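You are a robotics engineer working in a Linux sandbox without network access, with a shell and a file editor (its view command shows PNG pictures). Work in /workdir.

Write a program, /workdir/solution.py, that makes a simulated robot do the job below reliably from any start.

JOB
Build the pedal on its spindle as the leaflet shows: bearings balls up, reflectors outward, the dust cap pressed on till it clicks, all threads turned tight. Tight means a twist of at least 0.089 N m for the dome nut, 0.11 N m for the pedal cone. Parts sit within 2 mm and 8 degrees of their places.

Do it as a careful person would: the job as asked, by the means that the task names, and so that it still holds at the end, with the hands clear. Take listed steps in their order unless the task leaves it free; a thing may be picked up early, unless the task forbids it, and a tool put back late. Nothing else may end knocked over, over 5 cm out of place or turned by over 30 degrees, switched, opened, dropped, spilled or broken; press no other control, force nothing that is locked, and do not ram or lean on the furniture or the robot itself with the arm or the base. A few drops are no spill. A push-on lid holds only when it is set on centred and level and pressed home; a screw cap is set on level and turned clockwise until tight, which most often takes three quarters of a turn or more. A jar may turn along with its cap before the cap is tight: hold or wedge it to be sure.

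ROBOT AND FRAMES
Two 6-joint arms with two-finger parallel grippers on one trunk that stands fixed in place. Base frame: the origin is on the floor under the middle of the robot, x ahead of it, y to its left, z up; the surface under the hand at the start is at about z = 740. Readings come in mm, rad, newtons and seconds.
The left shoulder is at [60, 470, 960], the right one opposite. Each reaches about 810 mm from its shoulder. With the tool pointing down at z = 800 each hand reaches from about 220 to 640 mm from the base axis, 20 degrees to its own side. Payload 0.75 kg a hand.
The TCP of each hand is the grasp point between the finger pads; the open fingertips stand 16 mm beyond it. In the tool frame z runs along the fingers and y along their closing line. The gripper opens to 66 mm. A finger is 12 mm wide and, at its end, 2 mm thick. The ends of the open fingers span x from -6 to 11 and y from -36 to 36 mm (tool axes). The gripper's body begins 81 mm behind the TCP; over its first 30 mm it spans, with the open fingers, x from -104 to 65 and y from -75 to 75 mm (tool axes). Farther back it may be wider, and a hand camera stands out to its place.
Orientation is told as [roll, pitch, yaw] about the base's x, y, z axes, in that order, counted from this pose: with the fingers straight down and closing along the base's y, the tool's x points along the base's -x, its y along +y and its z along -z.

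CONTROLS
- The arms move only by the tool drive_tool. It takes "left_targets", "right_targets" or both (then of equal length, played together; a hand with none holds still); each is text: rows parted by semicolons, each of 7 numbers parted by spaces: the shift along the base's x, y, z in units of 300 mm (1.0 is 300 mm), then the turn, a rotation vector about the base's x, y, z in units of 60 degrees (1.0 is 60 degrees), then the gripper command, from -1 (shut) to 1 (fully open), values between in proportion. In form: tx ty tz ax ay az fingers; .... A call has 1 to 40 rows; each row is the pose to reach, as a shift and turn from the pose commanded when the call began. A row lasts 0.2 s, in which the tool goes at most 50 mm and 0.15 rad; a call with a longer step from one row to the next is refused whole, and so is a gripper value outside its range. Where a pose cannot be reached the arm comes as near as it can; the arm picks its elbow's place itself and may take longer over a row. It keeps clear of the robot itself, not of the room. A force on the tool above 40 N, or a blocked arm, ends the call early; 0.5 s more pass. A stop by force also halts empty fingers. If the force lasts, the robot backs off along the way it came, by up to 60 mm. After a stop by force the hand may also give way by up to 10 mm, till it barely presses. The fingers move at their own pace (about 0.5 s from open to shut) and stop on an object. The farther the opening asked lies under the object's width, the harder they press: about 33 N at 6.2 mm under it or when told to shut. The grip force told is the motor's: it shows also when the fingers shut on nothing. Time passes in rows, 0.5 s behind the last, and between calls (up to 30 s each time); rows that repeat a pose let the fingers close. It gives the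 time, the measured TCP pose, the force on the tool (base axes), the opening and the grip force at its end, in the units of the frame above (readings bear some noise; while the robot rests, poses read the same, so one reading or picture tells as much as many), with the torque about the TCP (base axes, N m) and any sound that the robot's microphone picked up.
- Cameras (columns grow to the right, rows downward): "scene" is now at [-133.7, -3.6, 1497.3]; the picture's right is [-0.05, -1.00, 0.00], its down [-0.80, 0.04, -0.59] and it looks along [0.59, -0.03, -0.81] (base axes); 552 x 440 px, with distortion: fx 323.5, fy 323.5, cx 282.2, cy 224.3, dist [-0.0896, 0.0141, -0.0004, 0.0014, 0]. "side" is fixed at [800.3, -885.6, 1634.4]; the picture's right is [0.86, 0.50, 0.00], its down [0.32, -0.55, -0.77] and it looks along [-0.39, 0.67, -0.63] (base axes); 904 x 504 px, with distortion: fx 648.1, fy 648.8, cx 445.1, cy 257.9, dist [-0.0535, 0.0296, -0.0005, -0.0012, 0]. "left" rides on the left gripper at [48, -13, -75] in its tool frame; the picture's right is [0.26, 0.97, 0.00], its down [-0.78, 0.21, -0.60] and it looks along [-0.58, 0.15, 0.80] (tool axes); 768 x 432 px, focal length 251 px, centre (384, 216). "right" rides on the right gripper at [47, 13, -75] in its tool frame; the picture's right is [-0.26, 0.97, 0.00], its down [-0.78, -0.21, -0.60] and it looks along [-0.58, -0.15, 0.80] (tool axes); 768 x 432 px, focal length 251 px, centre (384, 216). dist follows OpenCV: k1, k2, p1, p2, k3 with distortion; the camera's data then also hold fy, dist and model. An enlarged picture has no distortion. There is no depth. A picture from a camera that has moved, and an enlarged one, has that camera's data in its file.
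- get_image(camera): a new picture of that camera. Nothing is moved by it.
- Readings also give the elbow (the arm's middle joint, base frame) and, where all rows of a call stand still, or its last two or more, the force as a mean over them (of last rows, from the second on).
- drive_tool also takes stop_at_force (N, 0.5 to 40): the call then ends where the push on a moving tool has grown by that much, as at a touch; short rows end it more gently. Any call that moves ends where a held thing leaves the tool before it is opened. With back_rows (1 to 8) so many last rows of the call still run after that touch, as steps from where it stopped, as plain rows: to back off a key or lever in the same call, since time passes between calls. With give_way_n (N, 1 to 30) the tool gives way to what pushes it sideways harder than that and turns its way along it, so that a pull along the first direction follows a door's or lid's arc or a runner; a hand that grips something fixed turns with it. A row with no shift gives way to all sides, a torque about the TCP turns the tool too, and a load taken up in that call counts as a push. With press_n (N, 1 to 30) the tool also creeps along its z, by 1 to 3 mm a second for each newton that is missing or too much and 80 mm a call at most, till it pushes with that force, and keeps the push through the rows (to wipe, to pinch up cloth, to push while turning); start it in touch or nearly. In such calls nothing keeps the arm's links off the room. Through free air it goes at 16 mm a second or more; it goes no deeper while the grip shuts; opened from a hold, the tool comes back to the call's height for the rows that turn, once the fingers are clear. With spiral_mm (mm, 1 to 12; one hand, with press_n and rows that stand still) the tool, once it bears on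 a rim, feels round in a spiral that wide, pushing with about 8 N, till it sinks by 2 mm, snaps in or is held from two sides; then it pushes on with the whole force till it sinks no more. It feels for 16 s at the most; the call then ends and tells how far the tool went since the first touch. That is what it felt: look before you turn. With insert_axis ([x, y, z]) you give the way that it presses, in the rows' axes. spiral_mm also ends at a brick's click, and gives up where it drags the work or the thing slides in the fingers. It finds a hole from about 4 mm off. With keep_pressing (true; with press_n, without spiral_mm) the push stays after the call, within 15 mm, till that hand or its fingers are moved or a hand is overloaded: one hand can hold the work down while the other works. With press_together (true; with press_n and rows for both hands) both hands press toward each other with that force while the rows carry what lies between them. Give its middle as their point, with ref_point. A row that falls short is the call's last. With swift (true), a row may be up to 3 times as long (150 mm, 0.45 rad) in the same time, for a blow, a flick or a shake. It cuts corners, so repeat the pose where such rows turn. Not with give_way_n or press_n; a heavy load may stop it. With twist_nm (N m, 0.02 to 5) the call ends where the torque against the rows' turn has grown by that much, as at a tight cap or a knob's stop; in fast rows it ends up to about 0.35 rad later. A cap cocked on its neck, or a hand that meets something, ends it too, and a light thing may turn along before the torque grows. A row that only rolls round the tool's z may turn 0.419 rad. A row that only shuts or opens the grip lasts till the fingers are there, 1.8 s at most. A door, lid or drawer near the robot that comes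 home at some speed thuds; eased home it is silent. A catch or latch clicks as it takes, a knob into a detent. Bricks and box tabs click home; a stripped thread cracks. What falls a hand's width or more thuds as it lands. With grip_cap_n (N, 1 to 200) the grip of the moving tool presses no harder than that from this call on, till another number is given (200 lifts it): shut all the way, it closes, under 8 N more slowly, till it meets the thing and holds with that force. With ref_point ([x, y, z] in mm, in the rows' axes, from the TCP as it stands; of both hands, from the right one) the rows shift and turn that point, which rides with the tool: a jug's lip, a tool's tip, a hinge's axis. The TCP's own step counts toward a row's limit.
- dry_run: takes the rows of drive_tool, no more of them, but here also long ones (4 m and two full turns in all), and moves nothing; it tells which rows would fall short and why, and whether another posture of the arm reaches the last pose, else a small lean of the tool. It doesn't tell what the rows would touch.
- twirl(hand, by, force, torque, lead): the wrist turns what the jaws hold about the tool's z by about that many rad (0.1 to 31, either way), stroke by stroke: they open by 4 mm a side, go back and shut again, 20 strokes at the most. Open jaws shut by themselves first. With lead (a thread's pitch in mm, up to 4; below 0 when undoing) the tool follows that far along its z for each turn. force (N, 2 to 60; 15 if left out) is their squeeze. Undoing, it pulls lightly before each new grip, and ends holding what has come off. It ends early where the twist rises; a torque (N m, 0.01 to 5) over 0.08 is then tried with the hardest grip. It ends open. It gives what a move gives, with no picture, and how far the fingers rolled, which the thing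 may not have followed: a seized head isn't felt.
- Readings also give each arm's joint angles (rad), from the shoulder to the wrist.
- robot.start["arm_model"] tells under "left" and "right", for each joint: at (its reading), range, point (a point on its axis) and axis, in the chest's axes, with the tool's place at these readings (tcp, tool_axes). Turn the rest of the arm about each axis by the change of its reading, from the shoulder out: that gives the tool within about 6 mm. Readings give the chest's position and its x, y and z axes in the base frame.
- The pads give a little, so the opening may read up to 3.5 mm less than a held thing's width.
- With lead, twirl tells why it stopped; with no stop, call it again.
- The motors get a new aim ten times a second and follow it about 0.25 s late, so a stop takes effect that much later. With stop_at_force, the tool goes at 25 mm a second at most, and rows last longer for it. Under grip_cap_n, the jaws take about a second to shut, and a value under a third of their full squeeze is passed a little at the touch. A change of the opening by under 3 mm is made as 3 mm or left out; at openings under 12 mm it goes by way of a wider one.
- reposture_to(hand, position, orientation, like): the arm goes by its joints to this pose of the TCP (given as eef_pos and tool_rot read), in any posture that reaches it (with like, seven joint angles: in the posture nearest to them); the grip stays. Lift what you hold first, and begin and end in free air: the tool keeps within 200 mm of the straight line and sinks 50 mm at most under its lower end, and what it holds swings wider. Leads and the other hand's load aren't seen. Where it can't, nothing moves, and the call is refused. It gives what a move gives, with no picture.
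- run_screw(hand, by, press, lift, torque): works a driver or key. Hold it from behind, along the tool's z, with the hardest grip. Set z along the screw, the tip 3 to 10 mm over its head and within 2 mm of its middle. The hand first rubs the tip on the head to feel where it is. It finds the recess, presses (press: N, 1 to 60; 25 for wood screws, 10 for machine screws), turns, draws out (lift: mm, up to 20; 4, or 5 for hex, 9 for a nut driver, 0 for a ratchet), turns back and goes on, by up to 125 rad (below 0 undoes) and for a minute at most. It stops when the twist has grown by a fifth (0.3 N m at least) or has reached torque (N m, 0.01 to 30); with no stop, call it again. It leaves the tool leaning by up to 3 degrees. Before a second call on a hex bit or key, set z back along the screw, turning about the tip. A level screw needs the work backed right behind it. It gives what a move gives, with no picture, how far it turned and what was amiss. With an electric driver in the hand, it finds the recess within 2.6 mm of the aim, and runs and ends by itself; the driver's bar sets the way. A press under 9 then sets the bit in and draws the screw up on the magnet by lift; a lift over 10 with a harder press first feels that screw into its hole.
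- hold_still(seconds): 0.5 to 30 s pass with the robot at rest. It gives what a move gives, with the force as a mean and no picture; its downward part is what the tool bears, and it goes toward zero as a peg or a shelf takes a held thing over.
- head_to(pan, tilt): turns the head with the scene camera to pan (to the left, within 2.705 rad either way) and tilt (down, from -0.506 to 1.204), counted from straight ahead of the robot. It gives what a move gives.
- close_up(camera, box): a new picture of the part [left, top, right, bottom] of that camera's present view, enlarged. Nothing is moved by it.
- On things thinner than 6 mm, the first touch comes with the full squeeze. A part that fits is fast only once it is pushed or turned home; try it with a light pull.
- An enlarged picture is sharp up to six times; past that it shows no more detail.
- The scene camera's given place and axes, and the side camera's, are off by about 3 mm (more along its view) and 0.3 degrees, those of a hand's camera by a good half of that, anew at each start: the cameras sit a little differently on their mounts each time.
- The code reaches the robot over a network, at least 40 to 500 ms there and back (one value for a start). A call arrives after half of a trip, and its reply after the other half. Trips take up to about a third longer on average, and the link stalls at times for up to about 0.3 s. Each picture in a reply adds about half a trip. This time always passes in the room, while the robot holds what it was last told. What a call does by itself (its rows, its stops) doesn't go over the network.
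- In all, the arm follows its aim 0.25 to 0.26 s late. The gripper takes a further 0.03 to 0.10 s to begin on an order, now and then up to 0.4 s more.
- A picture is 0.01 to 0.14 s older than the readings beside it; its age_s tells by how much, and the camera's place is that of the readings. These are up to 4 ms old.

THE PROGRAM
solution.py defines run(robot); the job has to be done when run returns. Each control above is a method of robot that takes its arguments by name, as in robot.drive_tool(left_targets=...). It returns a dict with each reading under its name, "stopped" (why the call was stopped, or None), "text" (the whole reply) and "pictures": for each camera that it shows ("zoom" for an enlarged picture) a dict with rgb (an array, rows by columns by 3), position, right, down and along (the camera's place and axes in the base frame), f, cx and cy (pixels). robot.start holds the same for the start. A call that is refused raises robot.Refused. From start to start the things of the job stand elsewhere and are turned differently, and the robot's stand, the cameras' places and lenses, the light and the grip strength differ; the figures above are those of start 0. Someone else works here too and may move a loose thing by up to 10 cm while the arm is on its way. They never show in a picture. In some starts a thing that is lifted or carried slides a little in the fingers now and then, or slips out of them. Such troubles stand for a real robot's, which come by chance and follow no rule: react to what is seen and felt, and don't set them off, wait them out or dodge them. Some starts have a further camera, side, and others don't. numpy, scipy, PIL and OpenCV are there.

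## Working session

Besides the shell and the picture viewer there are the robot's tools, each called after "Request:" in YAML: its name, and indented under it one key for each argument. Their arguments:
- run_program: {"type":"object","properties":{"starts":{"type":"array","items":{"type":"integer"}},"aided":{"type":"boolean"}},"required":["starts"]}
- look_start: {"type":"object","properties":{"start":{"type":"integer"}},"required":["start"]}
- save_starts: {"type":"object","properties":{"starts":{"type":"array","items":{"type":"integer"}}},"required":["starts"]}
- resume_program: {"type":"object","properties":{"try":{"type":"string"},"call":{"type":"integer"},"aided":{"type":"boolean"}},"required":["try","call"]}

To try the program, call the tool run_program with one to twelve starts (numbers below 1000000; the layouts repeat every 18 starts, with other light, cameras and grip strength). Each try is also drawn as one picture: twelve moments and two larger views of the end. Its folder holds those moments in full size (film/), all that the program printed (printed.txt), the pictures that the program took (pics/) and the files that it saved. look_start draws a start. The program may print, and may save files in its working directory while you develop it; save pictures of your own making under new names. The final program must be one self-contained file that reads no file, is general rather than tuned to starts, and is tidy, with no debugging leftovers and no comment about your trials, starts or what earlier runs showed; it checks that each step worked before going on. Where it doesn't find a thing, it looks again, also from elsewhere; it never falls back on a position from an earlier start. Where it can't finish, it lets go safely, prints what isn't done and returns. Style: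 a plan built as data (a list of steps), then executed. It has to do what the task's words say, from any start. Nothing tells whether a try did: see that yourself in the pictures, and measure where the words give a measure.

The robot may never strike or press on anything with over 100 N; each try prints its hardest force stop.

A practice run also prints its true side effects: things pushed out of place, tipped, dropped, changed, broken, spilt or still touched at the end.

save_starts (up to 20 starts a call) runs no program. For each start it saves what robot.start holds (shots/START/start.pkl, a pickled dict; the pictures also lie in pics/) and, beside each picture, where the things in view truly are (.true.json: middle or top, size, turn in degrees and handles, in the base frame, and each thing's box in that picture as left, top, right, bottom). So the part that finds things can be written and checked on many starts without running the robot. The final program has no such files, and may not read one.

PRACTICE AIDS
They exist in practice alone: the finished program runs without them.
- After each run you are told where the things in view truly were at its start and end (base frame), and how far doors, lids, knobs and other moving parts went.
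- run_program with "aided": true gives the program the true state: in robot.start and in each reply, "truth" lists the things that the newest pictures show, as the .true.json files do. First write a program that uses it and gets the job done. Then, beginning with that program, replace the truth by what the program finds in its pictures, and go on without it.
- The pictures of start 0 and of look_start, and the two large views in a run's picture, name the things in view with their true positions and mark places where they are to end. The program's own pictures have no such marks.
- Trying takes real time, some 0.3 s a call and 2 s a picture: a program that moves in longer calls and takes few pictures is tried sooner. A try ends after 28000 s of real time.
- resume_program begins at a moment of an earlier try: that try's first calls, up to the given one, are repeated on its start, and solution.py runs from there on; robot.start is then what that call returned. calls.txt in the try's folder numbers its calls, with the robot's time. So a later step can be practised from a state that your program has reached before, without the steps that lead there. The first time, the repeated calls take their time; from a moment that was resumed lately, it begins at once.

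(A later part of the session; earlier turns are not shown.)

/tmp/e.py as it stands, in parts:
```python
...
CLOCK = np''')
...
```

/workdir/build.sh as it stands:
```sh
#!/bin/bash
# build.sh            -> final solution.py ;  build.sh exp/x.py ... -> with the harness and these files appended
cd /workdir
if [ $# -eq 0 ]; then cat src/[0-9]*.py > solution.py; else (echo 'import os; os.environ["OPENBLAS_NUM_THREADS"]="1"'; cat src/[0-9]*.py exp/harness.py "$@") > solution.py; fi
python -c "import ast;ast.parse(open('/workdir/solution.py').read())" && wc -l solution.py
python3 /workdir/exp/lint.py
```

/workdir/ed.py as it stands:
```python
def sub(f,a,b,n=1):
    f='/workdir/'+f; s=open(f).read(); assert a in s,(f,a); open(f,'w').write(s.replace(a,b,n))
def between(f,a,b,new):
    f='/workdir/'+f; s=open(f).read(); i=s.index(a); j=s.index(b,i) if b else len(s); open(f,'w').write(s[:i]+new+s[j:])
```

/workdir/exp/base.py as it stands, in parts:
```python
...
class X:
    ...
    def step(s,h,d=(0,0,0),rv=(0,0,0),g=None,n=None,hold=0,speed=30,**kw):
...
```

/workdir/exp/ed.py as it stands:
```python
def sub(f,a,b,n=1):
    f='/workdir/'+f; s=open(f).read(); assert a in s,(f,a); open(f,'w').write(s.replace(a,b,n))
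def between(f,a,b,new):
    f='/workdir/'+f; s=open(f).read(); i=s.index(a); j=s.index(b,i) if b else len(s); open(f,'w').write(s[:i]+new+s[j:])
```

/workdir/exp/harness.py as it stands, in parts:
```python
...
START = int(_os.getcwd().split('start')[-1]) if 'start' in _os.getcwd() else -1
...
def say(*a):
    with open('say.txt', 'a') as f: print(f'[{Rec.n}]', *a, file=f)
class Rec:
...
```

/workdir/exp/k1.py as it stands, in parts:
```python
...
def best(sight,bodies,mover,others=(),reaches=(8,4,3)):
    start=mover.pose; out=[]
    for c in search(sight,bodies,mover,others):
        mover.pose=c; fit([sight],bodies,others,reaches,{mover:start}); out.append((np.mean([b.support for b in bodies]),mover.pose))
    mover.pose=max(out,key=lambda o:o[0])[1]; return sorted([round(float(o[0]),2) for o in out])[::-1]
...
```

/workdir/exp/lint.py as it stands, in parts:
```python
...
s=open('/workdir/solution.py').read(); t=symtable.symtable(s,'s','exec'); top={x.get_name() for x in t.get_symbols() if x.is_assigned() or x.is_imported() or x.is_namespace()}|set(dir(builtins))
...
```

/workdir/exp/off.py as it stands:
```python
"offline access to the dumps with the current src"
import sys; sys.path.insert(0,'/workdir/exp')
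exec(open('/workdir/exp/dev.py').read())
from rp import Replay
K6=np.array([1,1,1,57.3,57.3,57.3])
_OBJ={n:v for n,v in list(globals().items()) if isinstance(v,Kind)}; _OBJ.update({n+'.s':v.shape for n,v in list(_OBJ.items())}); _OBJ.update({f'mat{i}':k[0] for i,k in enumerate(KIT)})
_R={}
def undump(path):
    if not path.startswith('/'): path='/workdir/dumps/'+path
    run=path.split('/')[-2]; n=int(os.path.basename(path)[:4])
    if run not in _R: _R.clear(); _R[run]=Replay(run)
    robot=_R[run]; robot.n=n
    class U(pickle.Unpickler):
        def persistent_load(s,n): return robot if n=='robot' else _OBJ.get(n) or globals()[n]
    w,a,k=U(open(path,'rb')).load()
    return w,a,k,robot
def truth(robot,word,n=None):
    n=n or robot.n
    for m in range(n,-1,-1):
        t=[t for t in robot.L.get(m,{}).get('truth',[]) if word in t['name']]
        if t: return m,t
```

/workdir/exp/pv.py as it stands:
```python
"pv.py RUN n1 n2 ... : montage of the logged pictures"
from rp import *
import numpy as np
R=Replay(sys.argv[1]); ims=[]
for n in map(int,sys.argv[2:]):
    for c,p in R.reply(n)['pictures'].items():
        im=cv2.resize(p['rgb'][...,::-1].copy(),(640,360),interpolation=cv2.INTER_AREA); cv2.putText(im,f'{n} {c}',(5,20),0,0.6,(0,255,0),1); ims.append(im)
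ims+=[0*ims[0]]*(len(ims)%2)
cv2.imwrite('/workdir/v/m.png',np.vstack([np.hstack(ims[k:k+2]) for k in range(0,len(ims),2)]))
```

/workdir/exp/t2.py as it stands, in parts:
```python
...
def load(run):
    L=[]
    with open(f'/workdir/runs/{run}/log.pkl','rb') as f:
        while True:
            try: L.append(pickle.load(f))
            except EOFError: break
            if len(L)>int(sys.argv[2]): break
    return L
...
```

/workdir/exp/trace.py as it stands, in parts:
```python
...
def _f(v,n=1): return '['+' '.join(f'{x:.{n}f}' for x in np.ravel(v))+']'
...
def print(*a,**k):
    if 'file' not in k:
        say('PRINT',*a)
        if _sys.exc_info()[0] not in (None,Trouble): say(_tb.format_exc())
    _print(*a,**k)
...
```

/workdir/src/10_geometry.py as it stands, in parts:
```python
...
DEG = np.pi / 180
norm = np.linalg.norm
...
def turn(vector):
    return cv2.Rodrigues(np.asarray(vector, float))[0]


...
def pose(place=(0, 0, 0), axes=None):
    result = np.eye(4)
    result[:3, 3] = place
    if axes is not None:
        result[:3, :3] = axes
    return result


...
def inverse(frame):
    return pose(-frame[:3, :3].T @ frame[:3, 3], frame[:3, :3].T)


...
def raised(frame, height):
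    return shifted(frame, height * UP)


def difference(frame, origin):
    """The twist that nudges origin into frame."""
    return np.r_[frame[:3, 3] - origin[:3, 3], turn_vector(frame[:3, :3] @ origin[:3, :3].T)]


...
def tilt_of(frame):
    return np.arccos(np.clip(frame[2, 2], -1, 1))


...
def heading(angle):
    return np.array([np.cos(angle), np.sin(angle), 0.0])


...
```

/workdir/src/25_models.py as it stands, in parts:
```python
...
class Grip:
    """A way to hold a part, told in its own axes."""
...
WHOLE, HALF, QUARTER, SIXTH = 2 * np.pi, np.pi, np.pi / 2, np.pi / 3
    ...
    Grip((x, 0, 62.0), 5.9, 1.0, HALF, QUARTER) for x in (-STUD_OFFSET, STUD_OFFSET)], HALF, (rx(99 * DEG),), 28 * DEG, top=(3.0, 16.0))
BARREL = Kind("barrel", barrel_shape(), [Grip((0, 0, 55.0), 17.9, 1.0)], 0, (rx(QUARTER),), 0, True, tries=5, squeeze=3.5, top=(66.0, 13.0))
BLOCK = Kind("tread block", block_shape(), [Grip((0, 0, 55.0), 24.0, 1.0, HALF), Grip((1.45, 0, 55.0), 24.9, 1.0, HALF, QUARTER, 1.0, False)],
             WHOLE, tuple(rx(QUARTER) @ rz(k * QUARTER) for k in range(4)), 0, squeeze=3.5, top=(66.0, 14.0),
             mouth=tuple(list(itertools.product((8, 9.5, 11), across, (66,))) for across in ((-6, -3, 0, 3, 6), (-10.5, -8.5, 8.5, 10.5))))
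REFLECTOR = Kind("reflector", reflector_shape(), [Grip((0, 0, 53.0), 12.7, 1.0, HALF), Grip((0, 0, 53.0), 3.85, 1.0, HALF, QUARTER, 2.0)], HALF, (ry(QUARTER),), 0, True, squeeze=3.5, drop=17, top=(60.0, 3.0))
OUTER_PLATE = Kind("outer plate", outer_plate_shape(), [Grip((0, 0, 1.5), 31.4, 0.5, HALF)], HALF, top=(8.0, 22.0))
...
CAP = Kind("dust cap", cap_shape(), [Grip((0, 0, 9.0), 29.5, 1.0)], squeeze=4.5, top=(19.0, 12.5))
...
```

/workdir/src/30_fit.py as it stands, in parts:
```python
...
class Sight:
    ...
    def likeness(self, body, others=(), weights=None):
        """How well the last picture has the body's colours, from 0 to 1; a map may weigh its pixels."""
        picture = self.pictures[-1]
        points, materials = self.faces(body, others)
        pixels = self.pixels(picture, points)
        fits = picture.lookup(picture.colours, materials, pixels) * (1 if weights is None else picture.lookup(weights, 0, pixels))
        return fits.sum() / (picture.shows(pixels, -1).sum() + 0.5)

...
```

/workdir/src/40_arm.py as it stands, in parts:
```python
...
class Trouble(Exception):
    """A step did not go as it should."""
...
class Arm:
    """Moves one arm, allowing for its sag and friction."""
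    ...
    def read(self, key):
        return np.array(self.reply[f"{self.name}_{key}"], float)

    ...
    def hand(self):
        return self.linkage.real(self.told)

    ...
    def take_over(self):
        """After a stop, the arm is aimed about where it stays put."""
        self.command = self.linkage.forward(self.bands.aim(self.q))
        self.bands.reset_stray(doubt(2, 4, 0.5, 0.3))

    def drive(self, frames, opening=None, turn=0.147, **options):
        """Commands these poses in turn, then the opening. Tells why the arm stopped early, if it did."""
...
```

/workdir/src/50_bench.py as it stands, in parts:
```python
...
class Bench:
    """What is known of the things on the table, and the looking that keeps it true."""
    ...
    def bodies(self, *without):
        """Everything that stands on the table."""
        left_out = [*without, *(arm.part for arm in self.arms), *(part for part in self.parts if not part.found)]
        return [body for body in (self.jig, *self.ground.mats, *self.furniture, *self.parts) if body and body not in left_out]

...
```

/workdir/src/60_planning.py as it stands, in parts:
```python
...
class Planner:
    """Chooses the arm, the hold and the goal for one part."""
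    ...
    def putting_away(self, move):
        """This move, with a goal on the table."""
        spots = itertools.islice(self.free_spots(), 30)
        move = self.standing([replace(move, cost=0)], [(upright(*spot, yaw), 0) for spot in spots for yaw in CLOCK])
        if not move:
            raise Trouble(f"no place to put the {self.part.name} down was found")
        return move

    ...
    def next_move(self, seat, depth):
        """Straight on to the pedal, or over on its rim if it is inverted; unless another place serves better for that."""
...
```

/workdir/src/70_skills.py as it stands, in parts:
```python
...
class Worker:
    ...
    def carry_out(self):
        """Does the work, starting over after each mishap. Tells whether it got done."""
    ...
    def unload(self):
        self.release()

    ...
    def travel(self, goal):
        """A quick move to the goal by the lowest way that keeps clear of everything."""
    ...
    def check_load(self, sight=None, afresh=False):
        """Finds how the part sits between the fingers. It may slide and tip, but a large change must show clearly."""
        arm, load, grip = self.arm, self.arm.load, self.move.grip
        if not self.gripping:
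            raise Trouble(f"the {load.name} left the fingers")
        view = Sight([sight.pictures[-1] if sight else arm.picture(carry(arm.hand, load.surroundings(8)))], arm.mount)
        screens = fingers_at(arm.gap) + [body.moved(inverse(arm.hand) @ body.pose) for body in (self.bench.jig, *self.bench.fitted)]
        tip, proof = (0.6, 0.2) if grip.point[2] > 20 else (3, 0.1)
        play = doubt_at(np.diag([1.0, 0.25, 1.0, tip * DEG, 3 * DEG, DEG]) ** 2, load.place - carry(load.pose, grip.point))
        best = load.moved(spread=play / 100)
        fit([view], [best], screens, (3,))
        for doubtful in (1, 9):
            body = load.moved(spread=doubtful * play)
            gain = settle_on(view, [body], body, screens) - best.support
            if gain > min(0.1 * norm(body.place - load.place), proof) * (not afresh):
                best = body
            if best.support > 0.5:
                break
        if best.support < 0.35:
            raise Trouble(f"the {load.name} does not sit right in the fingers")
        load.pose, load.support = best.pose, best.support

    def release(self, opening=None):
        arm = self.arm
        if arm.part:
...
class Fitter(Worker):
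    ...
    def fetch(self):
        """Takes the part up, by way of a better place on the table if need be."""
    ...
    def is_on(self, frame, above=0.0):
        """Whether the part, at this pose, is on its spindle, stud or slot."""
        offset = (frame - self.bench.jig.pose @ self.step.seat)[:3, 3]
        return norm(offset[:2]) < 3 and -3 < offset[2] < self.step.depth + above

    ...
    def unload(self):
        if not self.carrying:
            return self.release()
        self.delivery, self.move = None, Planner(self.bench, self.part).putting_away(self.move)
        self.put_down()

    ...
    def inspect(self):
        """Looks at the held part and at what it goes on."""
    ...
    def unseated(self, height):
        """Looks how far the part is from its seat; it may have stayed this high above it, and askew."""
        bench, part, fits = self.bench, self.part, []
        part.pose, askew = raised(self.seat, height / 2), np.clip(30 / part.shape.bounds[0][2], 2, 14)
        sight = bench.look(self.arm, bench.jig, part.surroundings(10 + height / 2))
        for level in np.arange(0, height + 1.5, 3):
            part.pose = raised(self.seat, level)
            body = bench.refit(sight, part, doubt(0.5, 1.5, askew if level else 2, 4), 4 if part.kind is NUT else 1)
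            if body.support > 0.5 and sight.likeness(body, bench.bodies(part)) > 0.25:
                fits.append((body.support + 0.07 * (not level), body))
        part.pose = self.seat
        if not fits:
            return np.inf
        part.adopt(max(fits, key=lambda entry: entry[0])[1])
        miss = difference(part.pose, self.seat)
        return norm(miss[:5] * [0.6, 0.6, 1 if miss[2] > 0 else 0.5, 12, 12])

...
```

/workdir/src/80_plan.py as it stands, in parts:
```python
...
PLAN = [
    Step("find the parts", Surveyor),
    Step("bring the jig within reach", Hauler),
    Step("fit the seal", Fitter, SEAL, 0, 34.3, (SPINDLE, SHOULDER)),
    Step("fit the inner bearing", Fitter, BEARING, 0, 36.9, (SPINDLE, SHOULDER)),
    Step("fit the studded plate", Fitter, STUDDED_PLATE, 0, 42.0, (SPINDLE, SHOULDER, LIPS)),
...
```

```bash
cd /workdir; cat > _e.py <<'EOF'
from ed import *
f='src/25_models.py'
sub(f,"[Grip((0, 0, 55.0), 17.9, 1.0)]","[Grip((0, 0, 55.0), 17.9, 1.0), Grip((0, 0, 33.0), 17.9, 1.0, fits=False)]")
sub(f,"Grip((1.45, 0, 55.0), 24.9, 1.0, HALF, QUARTER, 1.0, False)]","Grip((1.45, 0, 55.0), 24.9, 1.0, HALF, QUARTER, 1.0, False),\n Grip((0, 0, 33.0), 24.0, 1.0, HALF, fits=False), Grip((1.45, 0, 33.0), 24.9, 1.0, HALF, QUARTER, 1.0, False)]")
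sub(f,"Grip((0, 0, 53.0), 3.85, 1.0, HALF, QUARTER, 2.0)]","Grip((0, 0, 53.0), 3.85, 1.0, HALF, QUARTER, 2.0), Grip((0, 0, 30.0), 12.7, 1.0, HALF, fits=False)]")
EOF
python3 _e.py; cd exp; timeout 500 python3 p5.py 12 8 5 6; timeout 500 python3 p6.py 12 8 | tail -30 | cut -c1-220
```

```text
reflector fail 2/12 cpu 44 (341,-111,30)r10r0 (466,-266,-149)r5r9r1 (478,-364,47)r8r7 (449,-250,39)r10r0 (451,-155,-17)r10 (353,-113,-36)r8 (380,-121,176)r6r9r0 (464,-180,-42)r10r1 (411,50,133)FAIL (337,-237,105)r9r0 (607,-161,11)r9l7 (392,-147,124)r7FAIL
barrel fail 0/12 cpu 27 (378,63,-99)r9 (541,210,134)l6 (436,117,-84)l10r7 (392,231,57)l6 (524,58,-73)r7 (422,247,41)l6 (353,86,-32)l11 (439,109,110)l8 (305,319,-130)l9 (365,171,2)l7 (343,91,77)l7 (404,190,-112)l3r6
tread block fail 0/12 cpu 45 (302,142,-139)l6l8l1 (489,152,-133)l10l1 (287,78,-22)l6l11l1 (324,137,-7)l6r8r0 (452,-17,-52)r12r1 (336,273,-69)l9l1 (505,138,85)l9r1 (387,147,-86)l7l9l1 (392,228,79)l8l0 (265,150,69)l10l1 (413,67,-66)l6l7 (372,36,1)l6r8r0
041_start68 (464,-180,-42) jig [353. -25.] 56 gap 5
   takings r-100 r-95 r-90 r-85 r-80 r-75 r-70 r-65 r-60 r-55 r-50 r-45 r-40 r40 r45 r50 r55 r60 r65 r70 r75 r80 r85 r90 r95 r100
   safe r-100 r-95 r-90 r-85 r-80 r-75 r-70 r-65 r-60 r-55 r-50 r-45 r-40 r50 r55 r60 r65 r70 r75 r80 r85 r90 r95 r100
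   takings r-100 r-95 r-90 r-85 r-80 r-75 r-70 r-65 r-60 r-55 r-50 r-45 r-40 r-35 r-30 r-25 r25 r30 r35 r40 r45 r50 r55 r60 r65 r70 r75 r80 r85 r90 r95 r100
   safe r-100 r-95 r-90 r-85 r-80 r-75 r-70 r-65 r-60 r-55 r-50 r70 r75 r80 r85 r90 r95 r100
   fit l-80 l-75 l-70 l-65 l-60 l-55 l-50 l-45 l-40 l-35 l-30 l-25 l-20 l-15 l-10 l-5 l0 l5 l10 l15 l20 l25 l30 l35 l40 l45 l50 l55 l60 l65 l70 l75 l80 r5 r10 r15 r20 r25 r30 r35 r40 r45
041_start69 (411,50,133) jig [348. 146.] 162 gap 3
   takings l-100 l-95 l-90 l-85 l-80 l-75 l75 l80
   safe 
   takings l75 l80 l85 l90 l95 l100
   safe l75 l80 l85 l90
   fit l-50 l-45 l-40 l-35 l-30 l-25 l-20 l-15 l-10 l-5 l0 l5 l10 l15 l20 l25 l30 l35 l40 l45 l50 l55
041_start70 (337,-237,105) jig [308. -27.] -142 gap 12
   takings r-100 r-95 r-90 r-85 r-80 r-75 r-70 r-65 r-60 r-55 r-50 r-45 r-40 r-35 r-30 r-25 r25 r30 r35 r40 r45 r50 r55 r60 r65 r70 r75 r80 r85 r90 r95 r100
   safe r-100 r-95 r-90 r-85 r-80 r-75 r-70 r-65 r-60 r-55 r-50 r-45 r65 r70 r75 r80 r85 r90 r95 r100
   takings r-100 r-95 r-90 r-85 r-80 r-75 r-70 r-65 r-60 r-55 r-50 r-45 r-40 r-35 r-30 r25 r30 r35 r40 r45 r50 r55 r60 r65 r70 r75 r80 r85 r90 r95 r100
   safe r-100 r-95 r-90 r-85 r-80 r-75 r-70 r-65 r-60 r65 r70 r75 r80 r85 r90 r95 r100
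   fit l-80 l-75 l-70 l-65 l-60 l-55 l-50 l-45 l-40 l-35 l-30 l-25 l-20 l-15 l-10 l-5 l0 l5 l10 l15 l20 l25 l30 l35 l40 l45 l50 l55 l60 l65 l70 r-50 r-45 r-40 r-35 r-30 r-25 r-20 r-15 r-10 r-5 r0 r5 r10 r15 r20 r25 r30 r
041_start71 (607,-161,11) jig [350. -18.] -108 gap 10
   takings r-100
   safe r-100
   takings r-80 r-75 r-70 r-65 r-60 r-55 r-50 r-45 r45 r50 r55 r60 r65 r70 r75 r80 r85
   safe r-80 r-75 r-70 r-65 r-60 r-55 r-50 r50 r55 r60 r65 r70 r75 r80 r85
   fit l-65 l-60 l-55 l-50 l-45 l-40 l-35 l-30 l-25 l-20 l-15 l-10 l15 l20 l25 l30 l35 l40 l45 l50 l55 l60 l65 r-50 r-45 r-40 r-35 r-30 r-25 r-20 r-15 r-10 r-5 r0 r5 r10 r15 r20 r25 r30 r35 r40 r45 r50
041_start54 (392,-147,124) jig [294. -10.] -85 gap 11
   takings l-70 l-65 l-60 l-55 r-100 r-95 r-90 r-85 r-80 r-75 r-70 r-65 r-60 r-55 r-50 r-45 r45 r50 r55 r60 r65 r70 r75 r80 r85 r90 r95 r100
   safe r-100 r-95 r-90 r-85 r-80 r-75 r95 r100
   takings r-100 r-95 r-90 r-85 r-80 r-75 r-70 r-65 r-60 r-55 r-50 r-45 r-40 r-35 r-30 r-25 r-20 r-15 r15 r20 r25 r30 r35 r40 r45 r50 r55 r60 r65 r70 r75 r80 r85 r90 r95 r100
   safe r-95 r-90 r-85 r-80 r-75 r-70 r-65 r-60 r-55 r-50 r-45 r-40 r50 r55 r60 r65 r70 r75 r80 r85 r90 r95 r100
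   fit l-50 l-45 l-40 l-35 l-30 l-25 l-20 l-15 l-10 l-5 l0 l5 l10 l15 l20 l25 l30 l35 l40 l45 l50 r-50 r-45 r-40 r-35 r-30 r-25 r-20 r-15 r-10 r-5 r0 r5 r10 r15 r20 r25 r30 r35 r40 r45 r50 r55
```

```bash
cd /workdir/exp; python3 pv.py 041_start68 821 825 838; cat ../src/30_fit.py | sed -n 150,278p
```

```text
    def on_level(self, picture, pixels, z):
        """Where the pixels' rays meet the height z."""
        rays = picture.ray(pixels) @ self.pose[:3, :3].T
        return self.pose[:3, 3] + rays * ((z - self.pose[2, 3]) / np.minimum(rays[..., 2:], -1e-3))


def doubt(across, up, tilt, yaw):
    """The covariance of a pose that may be off by so many mm and degrees."""
    return np.diag(np.maximum([across, across, up, tilt * DEG, tilt * DEG, yaw * DEG], 1e-4) ** 2)


def doubt_at(covariance, lever):
    """A pose's covariance, told for an origin that lies farther on by the lever."""
    shift = np.eye(6)
    shift[:3, 3:] = np.cross(lever, np.eye(3))
    return shift @ covariance @ shift.T


def twist_rates(rates, points, origin):
    """Extends rates by a point's shift to rates by a twist about the origin."""
    arms = (points - origin).reshape(len(points), *[1] * (rates.ndim - 2), 3)
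    return np.concatenate([rates, np.cross(arms, rates)], -1)


def fit(sights, bodies, others=(), reaches=(12, 6, 3), priors=None, free=None):
    """Refines the sights and bodies that have a spread, and rates each body's support from 0 to 1.

    Returns the covariance of each of them.
    """
    free = free or [item for item in [*sights, *bodies] if item.spread is not None]
    column = {item: 6 * k for k, item in enumerate(free)}
    means = {item: (priors or {}).get(item, item.pose) for item in free}
    stiffness = block_diag(np.zeros((0, 0)), *[np.linalg.inv(item.spread) for item in free])
    everything = [*bodies, *others]
    system = stiffness
    for reach in reaches:
        blocks = []
        for sight, (index, body) in itertools.product(sights, enumerate(bodies)):
            for picture in sight.pictures:
                points, pixels, normals, weights, _ = sight.samples(body, picture, everything)
                if len(points):
                    slopes = np.einsum("ni,nij->nj", normals, sight.pixel_rates(picture, points))
                    rows = np.zeros((len(points), len(stiffness)))
                    for item, sign in ((body, 1), (sight, -1)):
                        if item in column:
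                            rows[:, column[item]:column[item] + 6] = sign * twist_rates(slopes, points, item.pose[:3, 3])
                    blocks.append((rows, weights, np.full(len(points), index), norm(slopes, axis=1), *picture.crossings(pixels, normals, reach)))
        if not blocks:
            for body in bodies:
                body.support = 0.0
            break
        rows, weights, owners, scales, offsets, clear = (np.concatenate(part) for part in zip(*blocks))
        drift = np.concatenate([difference(item.pose, means[item]) for item in free] + [np.zeros(0)])
        step = np.zeros(len(stiffness))
        for width in np.geomspace(reach / 2, max(reach / 5, 1.0), 6):
            odds = clear * np.exp(-0.5 * ((offsets - (rows @ step)[:, None]) / width) ** 2)
            total = odds.sum(1) + 1e-9
            trust = weights * total / (total + 0.25) / (width ** 2 + (0.25 * scales) ** 2)
            system = rows.T @ (rows * trust[:, None]) + stiffness
            step = np.linalg.solve(system, rows.T @ (trust * (odds * offsets).sum(1) / total) - stiffness @ drift)
        for item, k in column.items():
            item.pose = nudged(item.pose, step[k:k + 6])
        match = (np.sqrt(clear) * np.exp(-0.5 * ((offsets - (rows @ step)[:, None]) / 1.8) ** 2)).max(1)
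        for index, body in enumerate(bodies):
            mine = weights * (owners == index)
            body.support = float(mine @ match / (mine.sum() + 2))
    covariance = np.linalg.inv(system)
    return {item: covariance[k:k + 6, k:k + 6] for item, k in column.items()}


def search(sight, bodies, mover, others=(), count=2500, keep=3):
    """Likely poses of the mover, a body or the sight itself, within about twice its spread."""
    random = np.random.default_rng(0)
    origin, layers = mover.pose[:3, 3], []
    for picture in sight.pictures:
        found = [sight.samples(body, picture, [*bodies, *others])[:4] for body in bodies]
        points, pixels, normals, weights = (np.concatenate(part) for part in zip(*found))
        if len(points) > 5:
            some = slice(None, None, 1 + len(points) // 260)
            rates = twist_rates(sight.pixel_rates(picture, points[some]), points[some], origin)
            layers.append((picture, pixels[some], rates * (-1 if mover is sight else 1), normals[some], weights[some]))
    if not layers:
        return [mover.pose]
    stiffness = np.linalg.inv(mover.spread)
    metric = sum(np.einsum("nij,nik->jk", rates, rates) / len(rates) for _, _, rates, _, _ in layers) / len(layers)
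    travel = np.sqrt(np.trace(metric @ mover.spread))

    def rate(twists, shrink):
        total = -0.012 * np.sum(twists @ stiffness * twists, 1)
        for picture, pixels, rates, normals, weights in layers:
            spots = (pixels.ravel() + twists @ rates.reshape(-1, 6).T).reshape(len(twists), -1, 2)
            total = total + picture.edginess(spots, normals, shrink) @ weights / weights.sum() / len(layers)
        return total

    def distinct(twists, scores, number, apart):
        chosen = []
        for k in np.argsort(-scores)[:400]:
            if all((twists[k] - c) @ metric @ (twists[k] - c) > apart ** 2 for c in chosen):
                chosen.append(twists[k])
                if len(chosen) == number:
                    break
        return np.array(chosen)

    shrink = 4 if travel > 30 else 2
    twists = 1.15 * random.normal(size=(count, 6)) @ np.linalg.cholesky(mover.spread).T
    twists[0] = 0
    for width in (2.5, 1.5, 0.9):
        seeds = distinct(twists, rate(twists, shrink), 12, 2.5 * shrink)
        jitter = np.linalg.cholesky(np.linalg.inv(metric / (0.6 * width * shrink) ** 2 + 4 * stiffness))
        twists = np.vstack([seeds, np.repeat(seeds, count // 30, 0) + random.normal(size=(len(seeds) * (count // 30), 6)) @ jitter.T])
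    return [nudged(mover.pose, t) for t in distinct(twists, rate(twists, 2), keep, 2.5 * shrink)]


def settle_on(sight, bodies, mover, others=(), keep=3):
    """Puts the mover at the best of its likely poses, and tells the bodies' support there."""
    start, tried = mover.pose, []
    for candidate in search(sight, bodies, mover, others, keep=keep):
        mover.pose = candidate
        fit([sight], bodies, others, (8, 4, 3), {mover: start}, [mover])
        drift = difference(mover.pose, start)
        supports = [body.support for body in bodies]
        tried.append((np.mean(supports) - 0.003 * drift @ np.linalg.solve(mover.spread, drift), mover.pose, supports))
    _, mover.pose, supports = max(tried, key=lambda outcome: outcome[0])
    for body, support in zip(bodies, supports):
        body.support = support
    return np.mean(supports)
```

View /workdir/v/m.png

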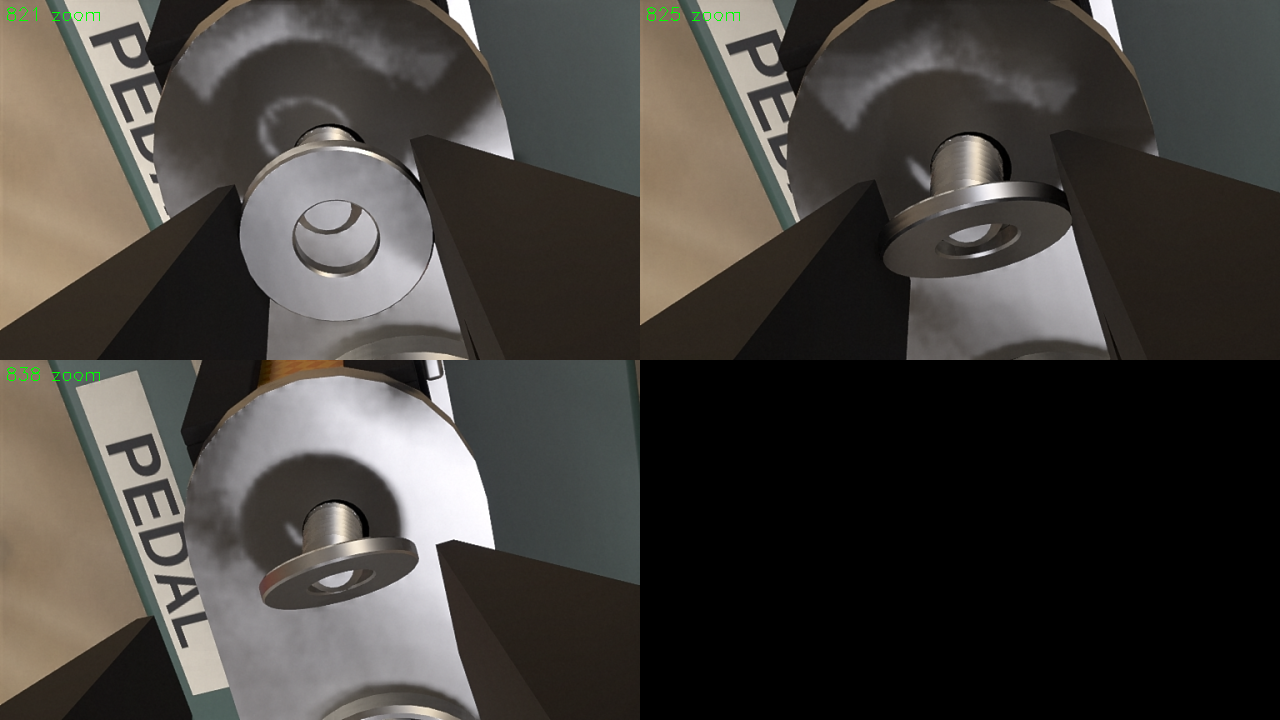

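```bash
cd /workdir; cat > _e.py <<'EOF'
from ed import *
f='src/70_skills.py'
sub(f,'''        for level in np.arange(0, height + 1.5, 3):
            part.pose = raised(self.seat, level)
''','''        starts = [(level, np.zeros(3)) for level in np.arange(0, height + 1.5, 3)]
        starts += [(height - 3, 0.7 * heading(yaw)) for yaw in CLOCK[::2] if askew == 14 and height > 3]
        for level, tilt in starts:
            part.pose = raised(self.seat, level) @ pose(axes=turn(tilt))
''')
sub(f,"fits.append((body.support + 0.07 * (not level), body))","fits.append((body.support + 0.07 * (not level) - 0.1 * norm(tilt), body))")
sub(f,'''        load.pose, load.support = best.pose, best.support
''','''        load.pose, load.support = best.pose, best.support
        if tilt_of(self.move.hold @ load.pose) > 0.4:
            raise Trouble(f"the {load.name} has swung round in the fingers")
''')
sub(f,'''Planner(self.bench, self.part).putting_away(self.move)''','''Planner(self.bench, self.part).putting_away(replace(self.move, hold=inverse(self.arm.load.pose)))''')
EOF
python3 _e.py; cd exp; cat > u1.py <<'EOF'
exec(open('/workdir/exp/off.py').read())
w,a,k,robot=undump('041_start68/0836_unseated.pkl')
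r=Bench.refit
def refit(b,s,p,*a,**k):
    o=r(b,s,p,*a,**k); print(round(o.support,2),(difference(o.pose,w.seat)*K6).round(1),round(s.likeness(o,b.bodies(p)),2)); return o
Bench.refit=refit
print(w.unseated(*a,**k),w.is_on(w.part.pose,2))
m=Planner(w.bench,w.part).next_move(w.bench.jig.pose@w.step.seat,w.step.depth); print(m.pitch/DEG,m.final,m.cost,tilt_of(w.part.pose@m.hold)/DEG)
EOF
python3 u1.py; sed -n 1,127p ../src/10_geometry.py | grep -n "^def \|^    \"\"\"" 
```

```text
0.33 [-0.2 -0.3 -1.3  0.8 -0.7 -0. ] 0.76
0.35 [-0.3 -0.5  0.7  9.9 -8.1 -0. ] 0.73
0.26 [ -0.7  -0.6   2.9  15.1 -13.1  -0.1] 0.79
0.24 [ -0.8   0.7   7.8 -14.8   0.7   0. ] 0.83
0.28 [ -0.5  -0.5   3.4  43.6 -29.6   0. ] 0.73
0.25 [-1.  -0.1  3.3 34.8 -3.6 -6.6] 0.75
0.13 [-0.1 -0.2  5.  -2.5 37.7  1.9] 0.85
0.76 [ -0.5   1.    7.  -43.6  26.4   0.9] 0.89
0.33 [ -0.2  -0.5   3.7 -39.3  -0.4  -6. ] 0.74
0.25 [ -0.7  -0.4   3.    0.7 -41.6   1.3] 0.84
12.77433412495469 True
20.0 True 1.910025430980657 149.01686518989308
26:def unit(v):
30:def turn(vector):
34:def turn_vector(matrix):
38:def rx(a):
43:def ry(a):
48:def rz(a):
53:def pose(place=(0, 0, 0), axes=None):
61:def upright(x, y, z, yaw=0.0):
65:def inverse(frame):
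69:def carry(frame, points):
70:    """Points of a frame, told in its parent's axes."""
74:def nudged(frame, twist):
75:    """The frame shifted by twist[:3] and turned about its own origin by twist[3:]."""
79:def shifted(frame, shift):
83:def raised(frame, height):
87:def difference(frame, origin):
88:    """The twist that nudges origin into frame."""
92:def yaw_of(frame):
96:def tilt_of(frame):
100:def wrap(angle, period=2 * np.pi):
104:def heading(angle):
108:def tool_axes(azimuth, lean=0.0):
109:    """Fingers down and closing level; they lean toward the azimuth, away from the camera."""
113:def around(point, radius):
117:def box(length, width, height):
118:    """The corners of a box that stands on the origin."""
122:def swung(frame, axis, direction):
123:    """The frame turned the shortest way that brings one of its axes to the direction."""
```

```bash
cd /workdir; grep -h -B3 -i "left the\|slid\|slipp" runs/039*/say.txt runs/040*/say.txt runs/041*/say.txt | cut -c1-170 | head -70
```

```text
[26]   settle 5 [0.8 0.4 -0.2 0.8 0.4 0.2]
[27]   fingers 12.2 -> 21.4 29.0N [0.4 0.3 -0.2 0.0 -0.0 0.0]
[28]   glide [-9.4 -5.6 -1.3 -0.5 0.8 -0.5] F [26 -9 -1] 21.6 push -4 z 27.5
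[29]   ! drive_tool stopped in row 7 (left hand): the held thing left the tool; the commanded pose is now the measured one
--
[49]   settle 3 [0.4 -0.3 -0.0 -0.8 0.1 0.2]
[50]   fingers 12.2 -> 21.4 29.0N [-0.0 0.3 -0.2 0.1 0.0 -0.0]
[51]   glide [-7.7 -5.8 -1.3 -0.1 0.4 -0.7] F [23 -9 -3] 21.6 push -4 z 27.5
[52]   ! drive_tool stopped in row 7 (left hand): the held thing left the tool; the commanded pose is now the measured one
--
[70]  look jig 0.83 [-0.2 -0.1 -0.0 -0.0 -0.1 0.0]
[75]   settle 5 [-0.5 -0.5 0.2 -0.2 0.0 -0.3]
[76]   fingers 12.2 -> 21.4 29.1N [-0.4 0.2 0.7 -0.1 0.1 0.1]
[77]   ! drive_tool stopped in row 7 (right hand): the held thing left the tool; the commanded pose is now the measured one
--
[666]   glide [0.7 -1.3 -2.6 -0.3 0.3 -0.1] F [-4 -6 8] 3.1 push 7 z 113.3
[667]   glide [0.8 -1.4 -2.5 -0.3 -0.0 -0.1] F [-11 -15 10] 3.1 push 11 z 113.1
[668]   glide [0.7 -1.5 -2.4 -0.3 -0.0 -0.2] F [9 18 24] 3.1 push 14 z 113.0
[669]   ! drive_tool stopped in row 1 (right hand): the held thing left the tool; the commanded pose is now the measured one
--
[26]   settle 4 [0.5 -0.3 0.1 -0.2 0.1 0.1]
[27]   fingers 12.2 -> 21.4 21.7N [0.1 -0.0 -0.0 -0.0 -0.0 0.1]
[28]   glide [-7.9 3.9 -3.7 -0.1 0.6 0.5] F [23 11 -9] 21.4 push -4 z 29.9
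[29]   ! drive_tool stopped in row 5 (right hand): the held thing left the tool; the commanded pose is now the measured one
--
[46]   settle 1 [-0.3 -0.6 0.0 -0.2 -0.0 -0.1]
[47]   fingers 12.2 -> 21.4 21.5N [0.1 0.1 0.0 -0.0 -0.0 -0.0]
[48]   glide [-7.0 2.9 -1.6 0.2 0.4 0.0] F [20 7 -2] 21.4 push -4 z 27.9
[49]   ! drive_tool stopped in row 7 (right hand): the held thing left the tool; the commanded pose is now the measured one
--
[258]   fingers 22.4 -> 30.4 27.2N [0.1 -0.1 1.2 -0.0 -0.0 -0.1]
[259]   glide [0.6 -0.1 3.0 -0.0 -0.1 0.4] F [0 0 -9] 30.4
[260]   inhand studded plate 0.75 [0.3 -0.1 -1.0 0.3 0.1 -0.1] at [3.5 -0.1 16.8]
[261]   ! drive_tool heard: thud | stopped in row 7 (left hand): the held thing left the tool; the commanded pose is now the measured one
[261] TROUBLE stopped in row 7 (left hand): the held thing left the tool; the commanded pose is now the measured one
[261] PRINT fit the studded plate: stopped in row 7 (left hand): the held thing left the tool; the commanded pose is now the measured one
--
[285]   refit studded plate 0.80 [0.1 -0.1 0.0 -0.1 -0.1 -0.0]
[287]   settle 2 [-0.8 0.3 -0.5 -0.1 0.2 -0.1]
[288]   fingers 22.4 -> 30.5 28.6N [0.1 -0.0 0.4 0.1 -0.1 -0.0]
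[289]   ! drive_tool stopped in row 4 (left hand): the held thing left the tool; the commanded pose is now the measured one
[289]   glide [0.2 0.8 19.5 -0.1 -0.2 0.1] F [-5 0 -1] 22.1
[289] TROUBLE stopped in row 4 (left hand): the held thing left the tool; the commanded pose is now the measured one
[289] PRINT fit the studded plate: stopped in row 4 (left hand): the held thing left the tool; the commanded pose is now the measured one
--
[26]   fingers 12.2 -> 21.4 31.2N [-0.4 -0.3 -0.1 -0.0 -0.0 0.1]
[27]   glide [-5.3 -1.7 -0.6 0.1 0.1 -0.6] F [18 -14 -9] 21.4 push -4 z 26.5
[28]   glide [-6.1 0.3 -5.3 0.5 0.8 -0.3] F [19 -12 -7] 21.6 push -4 z 31.2
[29]   ! drive_tool stopped in row 1 (left hand): the held thing left the tool; the commanded pose is now the measured one
--
[1187]   roll 0.01 q6 0.489 tw 0.20 11.2 
[1188]   roll 0.01 q6 0.494 tw 0.19 11.2 
[1189]   roll 0.01 q6 0.499 tw 0.27 11.2 
[1190]   ! drive_tool stopped in row 1 (left hand): the held thing left the tool; the commanded pose is now the measured one
--
[1175] PROF 0.02 turned 5.6 gap 12.4 Fz 3: 11 22 28 29 33 36
[1176] TRUTH on [('washer', 855.0, -34.0), ('nut', 862.0, 127.0)]
[1196] PROF -0.008 turned -7.3 gap 12.2 Fz 1: 20 9 6 7 4 -4 -5 -3 -8 -4 -5 -5 -6 -7 -5 -8 -14 -8 -9 -12
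[1216]   ! drive_tool stopped in row 1 (right hand): the held thing left the tool; the commanded pose is now the measured one
--
[27]   fingers 12.2 -> 21.3 30.7N [-0.2 0.2 -0.3 0.1 0.1 0.1]
[28]   glide [-7.7 4.9 -0.9 0.1 0.5 0.4] F [23 8 -8] 21.6 push -4 z 27.1
[29]   glide [-12.0 3.2 -5.5 -0.1 1.1 0.3] F [22 5 -7] 21.6 push -4 z 31.6
[30]   ! drive_tool stopped in row 1 (right hand): the held thing left the tool; the commanded pose is now the measured one
--
[31]  look jig 0.82 [0.0 -0.0 0.3 0.0 -0.1 -0.0]
[37]   settle 6 [0.0 0.8 -0.2 0.2 0.8 -0.2]
[38]   fingers 12.2 -> 21.4 26.8N [0.0 0.9 0.0 0.2 0.1 -0.1]
[39]   ! drive_tool stopped in row 7 (left hand): the held thing left the tool; the commanded pose is now the measured one
--
```

```bash
cd /workdir; grep -h "thud" runs/039*/say.txt runs/041*/say.txt | cut -c1-100; grep -h "left the fingers" runs/039*/say.txt runs/041*/say.txt | grep PRINT| cut -c1-100
cat > exp/e13.py <<'EOF'
# drop test
_rng=np.random.default_rng(START); _D={'on':False}
_follow=Arm.follow
def _dropping(arm,path,*a,**k):
    if not(_D['on'] and arm.load and len(path)>3 and not a and not k): return _follow(arm,path,*a,**k)
    if _D['skip']: _D['skip']-=1; return _follow(arm,path)
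    _D['on']=False; n=int(_rng.integers(1,len(path)+1)); o=arm.opening
    _follow(arm,path[:n]); arm.drive([arm.command],opening=arm.gap+5); arm.drive([arm.command],opening=o); arm.take_over()
    say('NOTE DROPPED',arm.load.name,f'row {n}/{len(path)} from',_f(arm.hand[:3,3],0)); return 'test drop'
Arm.follow=_dropping
class _Trial(Fitter):
    def work(s):
        if not s.arm.load: s.fetch()
        s.travel(raised(s.bench.jig.pose@s.site,s.step.depth+22)@inverse(s.arm.load.pose)); s.inspect()
        if s.step.kind is not CAP: s.unload()
_run=run
def run(robot):
    robot=Rec(robot); b=Bench(robot); failed=set()
    try:
        for i,step in enumerate(PLAN):
            if i in(14,) or (i in(8,9) and i-2 in failed) or (4 in failed and 4<i<13) or (10 in failed and i in(11,12)): continue
            _D.update(on=i>12 or i>1 and _rng.random()<0.4,skip=int(_rng.random()<0.85))
            ok=(_Trial if i>12 else step.worker)(b,step).carry_out(); say('NOTE RESULT',i,step.title,ok,Rec.n-Rec.since)
            if not ok: failed.add(i)
    except Exception: say(_tb.format_exc())
EOF
./build.sh exp/trace.py exp/e13.py; cat exp/st.py
```

```text
[261]   ! drive_tool heard: thud | stopped in row 7 (left hand): the held thing left the tool; the c
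[516]   ! drive_tool heard: thud | stopped in row 12 (left hand): the held thing left the tool; the 
[223] PRINT fit the inner bearing: the bearing left the fingers
[1443] PRINT press on the dust cap: the dust cap left the fingers
2665 solution.py
"status of the runs with this number prefix: calls per step, troubles, final truth errors"
import sys,re,glob
Z={'seal':35,'bearing':(40,117),'studded plate':82.5,'barrel':78,'tread block':78,'reflector':81,'outer plate':115,'washer':115,'dome nut':123,'cone':125,'dust cap':124}
for d in sorted(sum([glob.glob(f'/workdir/runs/{a}*') for a in sys.argv[1:]],[]),key=lambda d:(d.split('/')[-1][:3],int(d.split('start')[-1]))):
    try: T=open(d+'/say.txt').read().split('\n')
    except OSError: continue
    n=[int(m[1]) for l in T if (m:=re.match(r'\[(\d+)\] =====',l))]; last=max([int(m[1]) for l in T if (m:=re.match(r'\[(\d+)\]',l))]); s=int(d.split('start')[-1])
    print(d.split('/')[-1],f'L{s%18}',last,' '.join(str(b-a) for a,b in zip(n,n[1:]+[last])),'BUILT' if any('pedal is built' in l for l in T) else '')
    seated=None
    for l in T+['=====']:
        if 'SEATED' in l: seated=l
        if '=====' in l and seated:
            m=re.search(r'from \S+ ([a-z ]+) .*TRUE \[\S+ \S+ (\S+)\] tilt (\d+)',seated)
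            if m and (min(abs(float(m[2])-z) for z in (Z[m[1]] if isinstance(Z[m[1]],tuple) else [Z[m[1]]]))>1.1 or 3<int(m[3])<177): print('    BAD',seated[:150])
            seated=None
        if ('PRINT' in l and 'is built' not in l) or 'Error' in l or ('heard' in l and 'snap' not in l) or 'left the tool;' in l or 'passed its limit' in l and '!' in l: print('   ',re.sub(r'PRINT |  ! drive_tool |; the commanded.*|\(the readings.*','',l)[:130])
```

```bash
cd /workdir/exp; cat > p7.py <<'EOF'
"planner on every step's snapshot of some runs"
exec(open('/workdir/exp/off.py').read())
import glob,re
def snap(path):
    class U(pickle.Unpickler):
        def persistent_load(s,n): return None if n=='robot' else _OBJ.get(n) or globals()[n]
    return U(open(path,'rb')).load()[0]
for d in sorted(glob.glob(f'/workdir/runs/{sys.argv[1]}*')):
    out=[]; t0=time.process_time()
    for m in re.finditer(r'\[(\d+)\] ===== (\d+) ',open(d+'/say.txt').read()):
        st=int(m[2]); step=PLAN[st]
        if st<2: continue
        b=snap(f'{d}/snap_{m[1]}.pkl'); part=step.worker(b,step).part
        try: v=Planner(b,part).next_move(b.jig.pose@step.seat,step.depth); out.append(f'{st}{v.arm.name[0]}{v.pitch/DEG:.0f}/{v.cost:.0f}{"" if v.final else "R"}')
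        except Trouble: out.append(f'{st}FAIL')
    print(d[-2:],*out,round(time.process_time()-t0))
EOF
timeout 550 python3 p7.py 041
```

```text
54 2r-10/2 3r0/2 4l0/1 5l0/0 6l10/1 7l-10/2 8r0/0 9r5/0 10l0/0 11r-10/0 12r-10/1 13r0/0 14r0/0 15r0/0 16r0/0 17r0/0 2
56 2r0/2 3r0/1 4l5/0 5l10/1 6l0/1 7l10/5R 8r10/1 9r0/0 10l0/0 11r0/1 12r0/0 13r0/0 14r0/-0 15r0/0 16r-70/7R 17r0/0 6
60 2r0/2 3r0/2 4l5/0 5l10/1 6l-10/1 7l0/1 8r10/1 9r0/0 10l0/1 11r-10/1 12r0/0 13r0/0 14r0/0 15r0/0 16r-40/4R 17r0/0 4
62 2r0/2 3r0/1 4l0/0 5l0/0 6l-10/1 7l0/1 8r0/0 9r10/1 10l-5/1 11r0/0 12r-10/1 13r0/-0 14r0/0 15r0/0 16r0/0 17r0/0 2
63 2r0/2 3r0/1 4l-35/4 5l10/1 6l20/2 7l10/1 8r0/0 9r5/1 10l10/1 11r0/0 12r0/0 13r0/0 14r0/0 15r0/0 16r0/2 17r0/0 2
64 2r0/2 3r0/1 4l5/1 5l0/1 6l0/0 7l-10/1 8r0/0 9r5/1 10l-10/1 11r0/0 12r0/1 13r0/0 14r0/0 15r0/0 16r0/0 17r0/0 2
66 2r0/2 1
67 2r0/2 3r0/1 4l5/0 5l0/1 6l10/1 7l0/1 8r0/0 9r10/1 10l0/1 11r0/0 12r0/1 13r0/-0 14r0/0 15r0/0 16r0/0 17r0/0 2
68 2r10/2 3r0/1 4l10/1 5l10/1 6l-10/1 7l-20/2 8r20/3 9r-10/2 10l-10/1 11r10/1 12r0/0 1
69 2l0/2 3l10/2 4l75/8R 5l0/0 6l0/1 7l0/0 8l-40/5 9r5/2R 5
70 2r-10/2 3r-10/2 4l5/0 5l10/1 6l10/1 7l0/1 8r-5/0 9r5/1 10l-5/1 11r-10/1 12r-10/1 13r0/0 14r0/0 15r-10/0 16r0/1 17r0/0 2
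71 2r10/2 3r0/1 4l10/1 5l10/1 6l-20/2 7l0/1 8r-10/2 9r10/1 10l-10/1 11r0/0 12r10/1 13r10/3R 14r0/1 15r0/0 16r0/0 17r20/2 5
```

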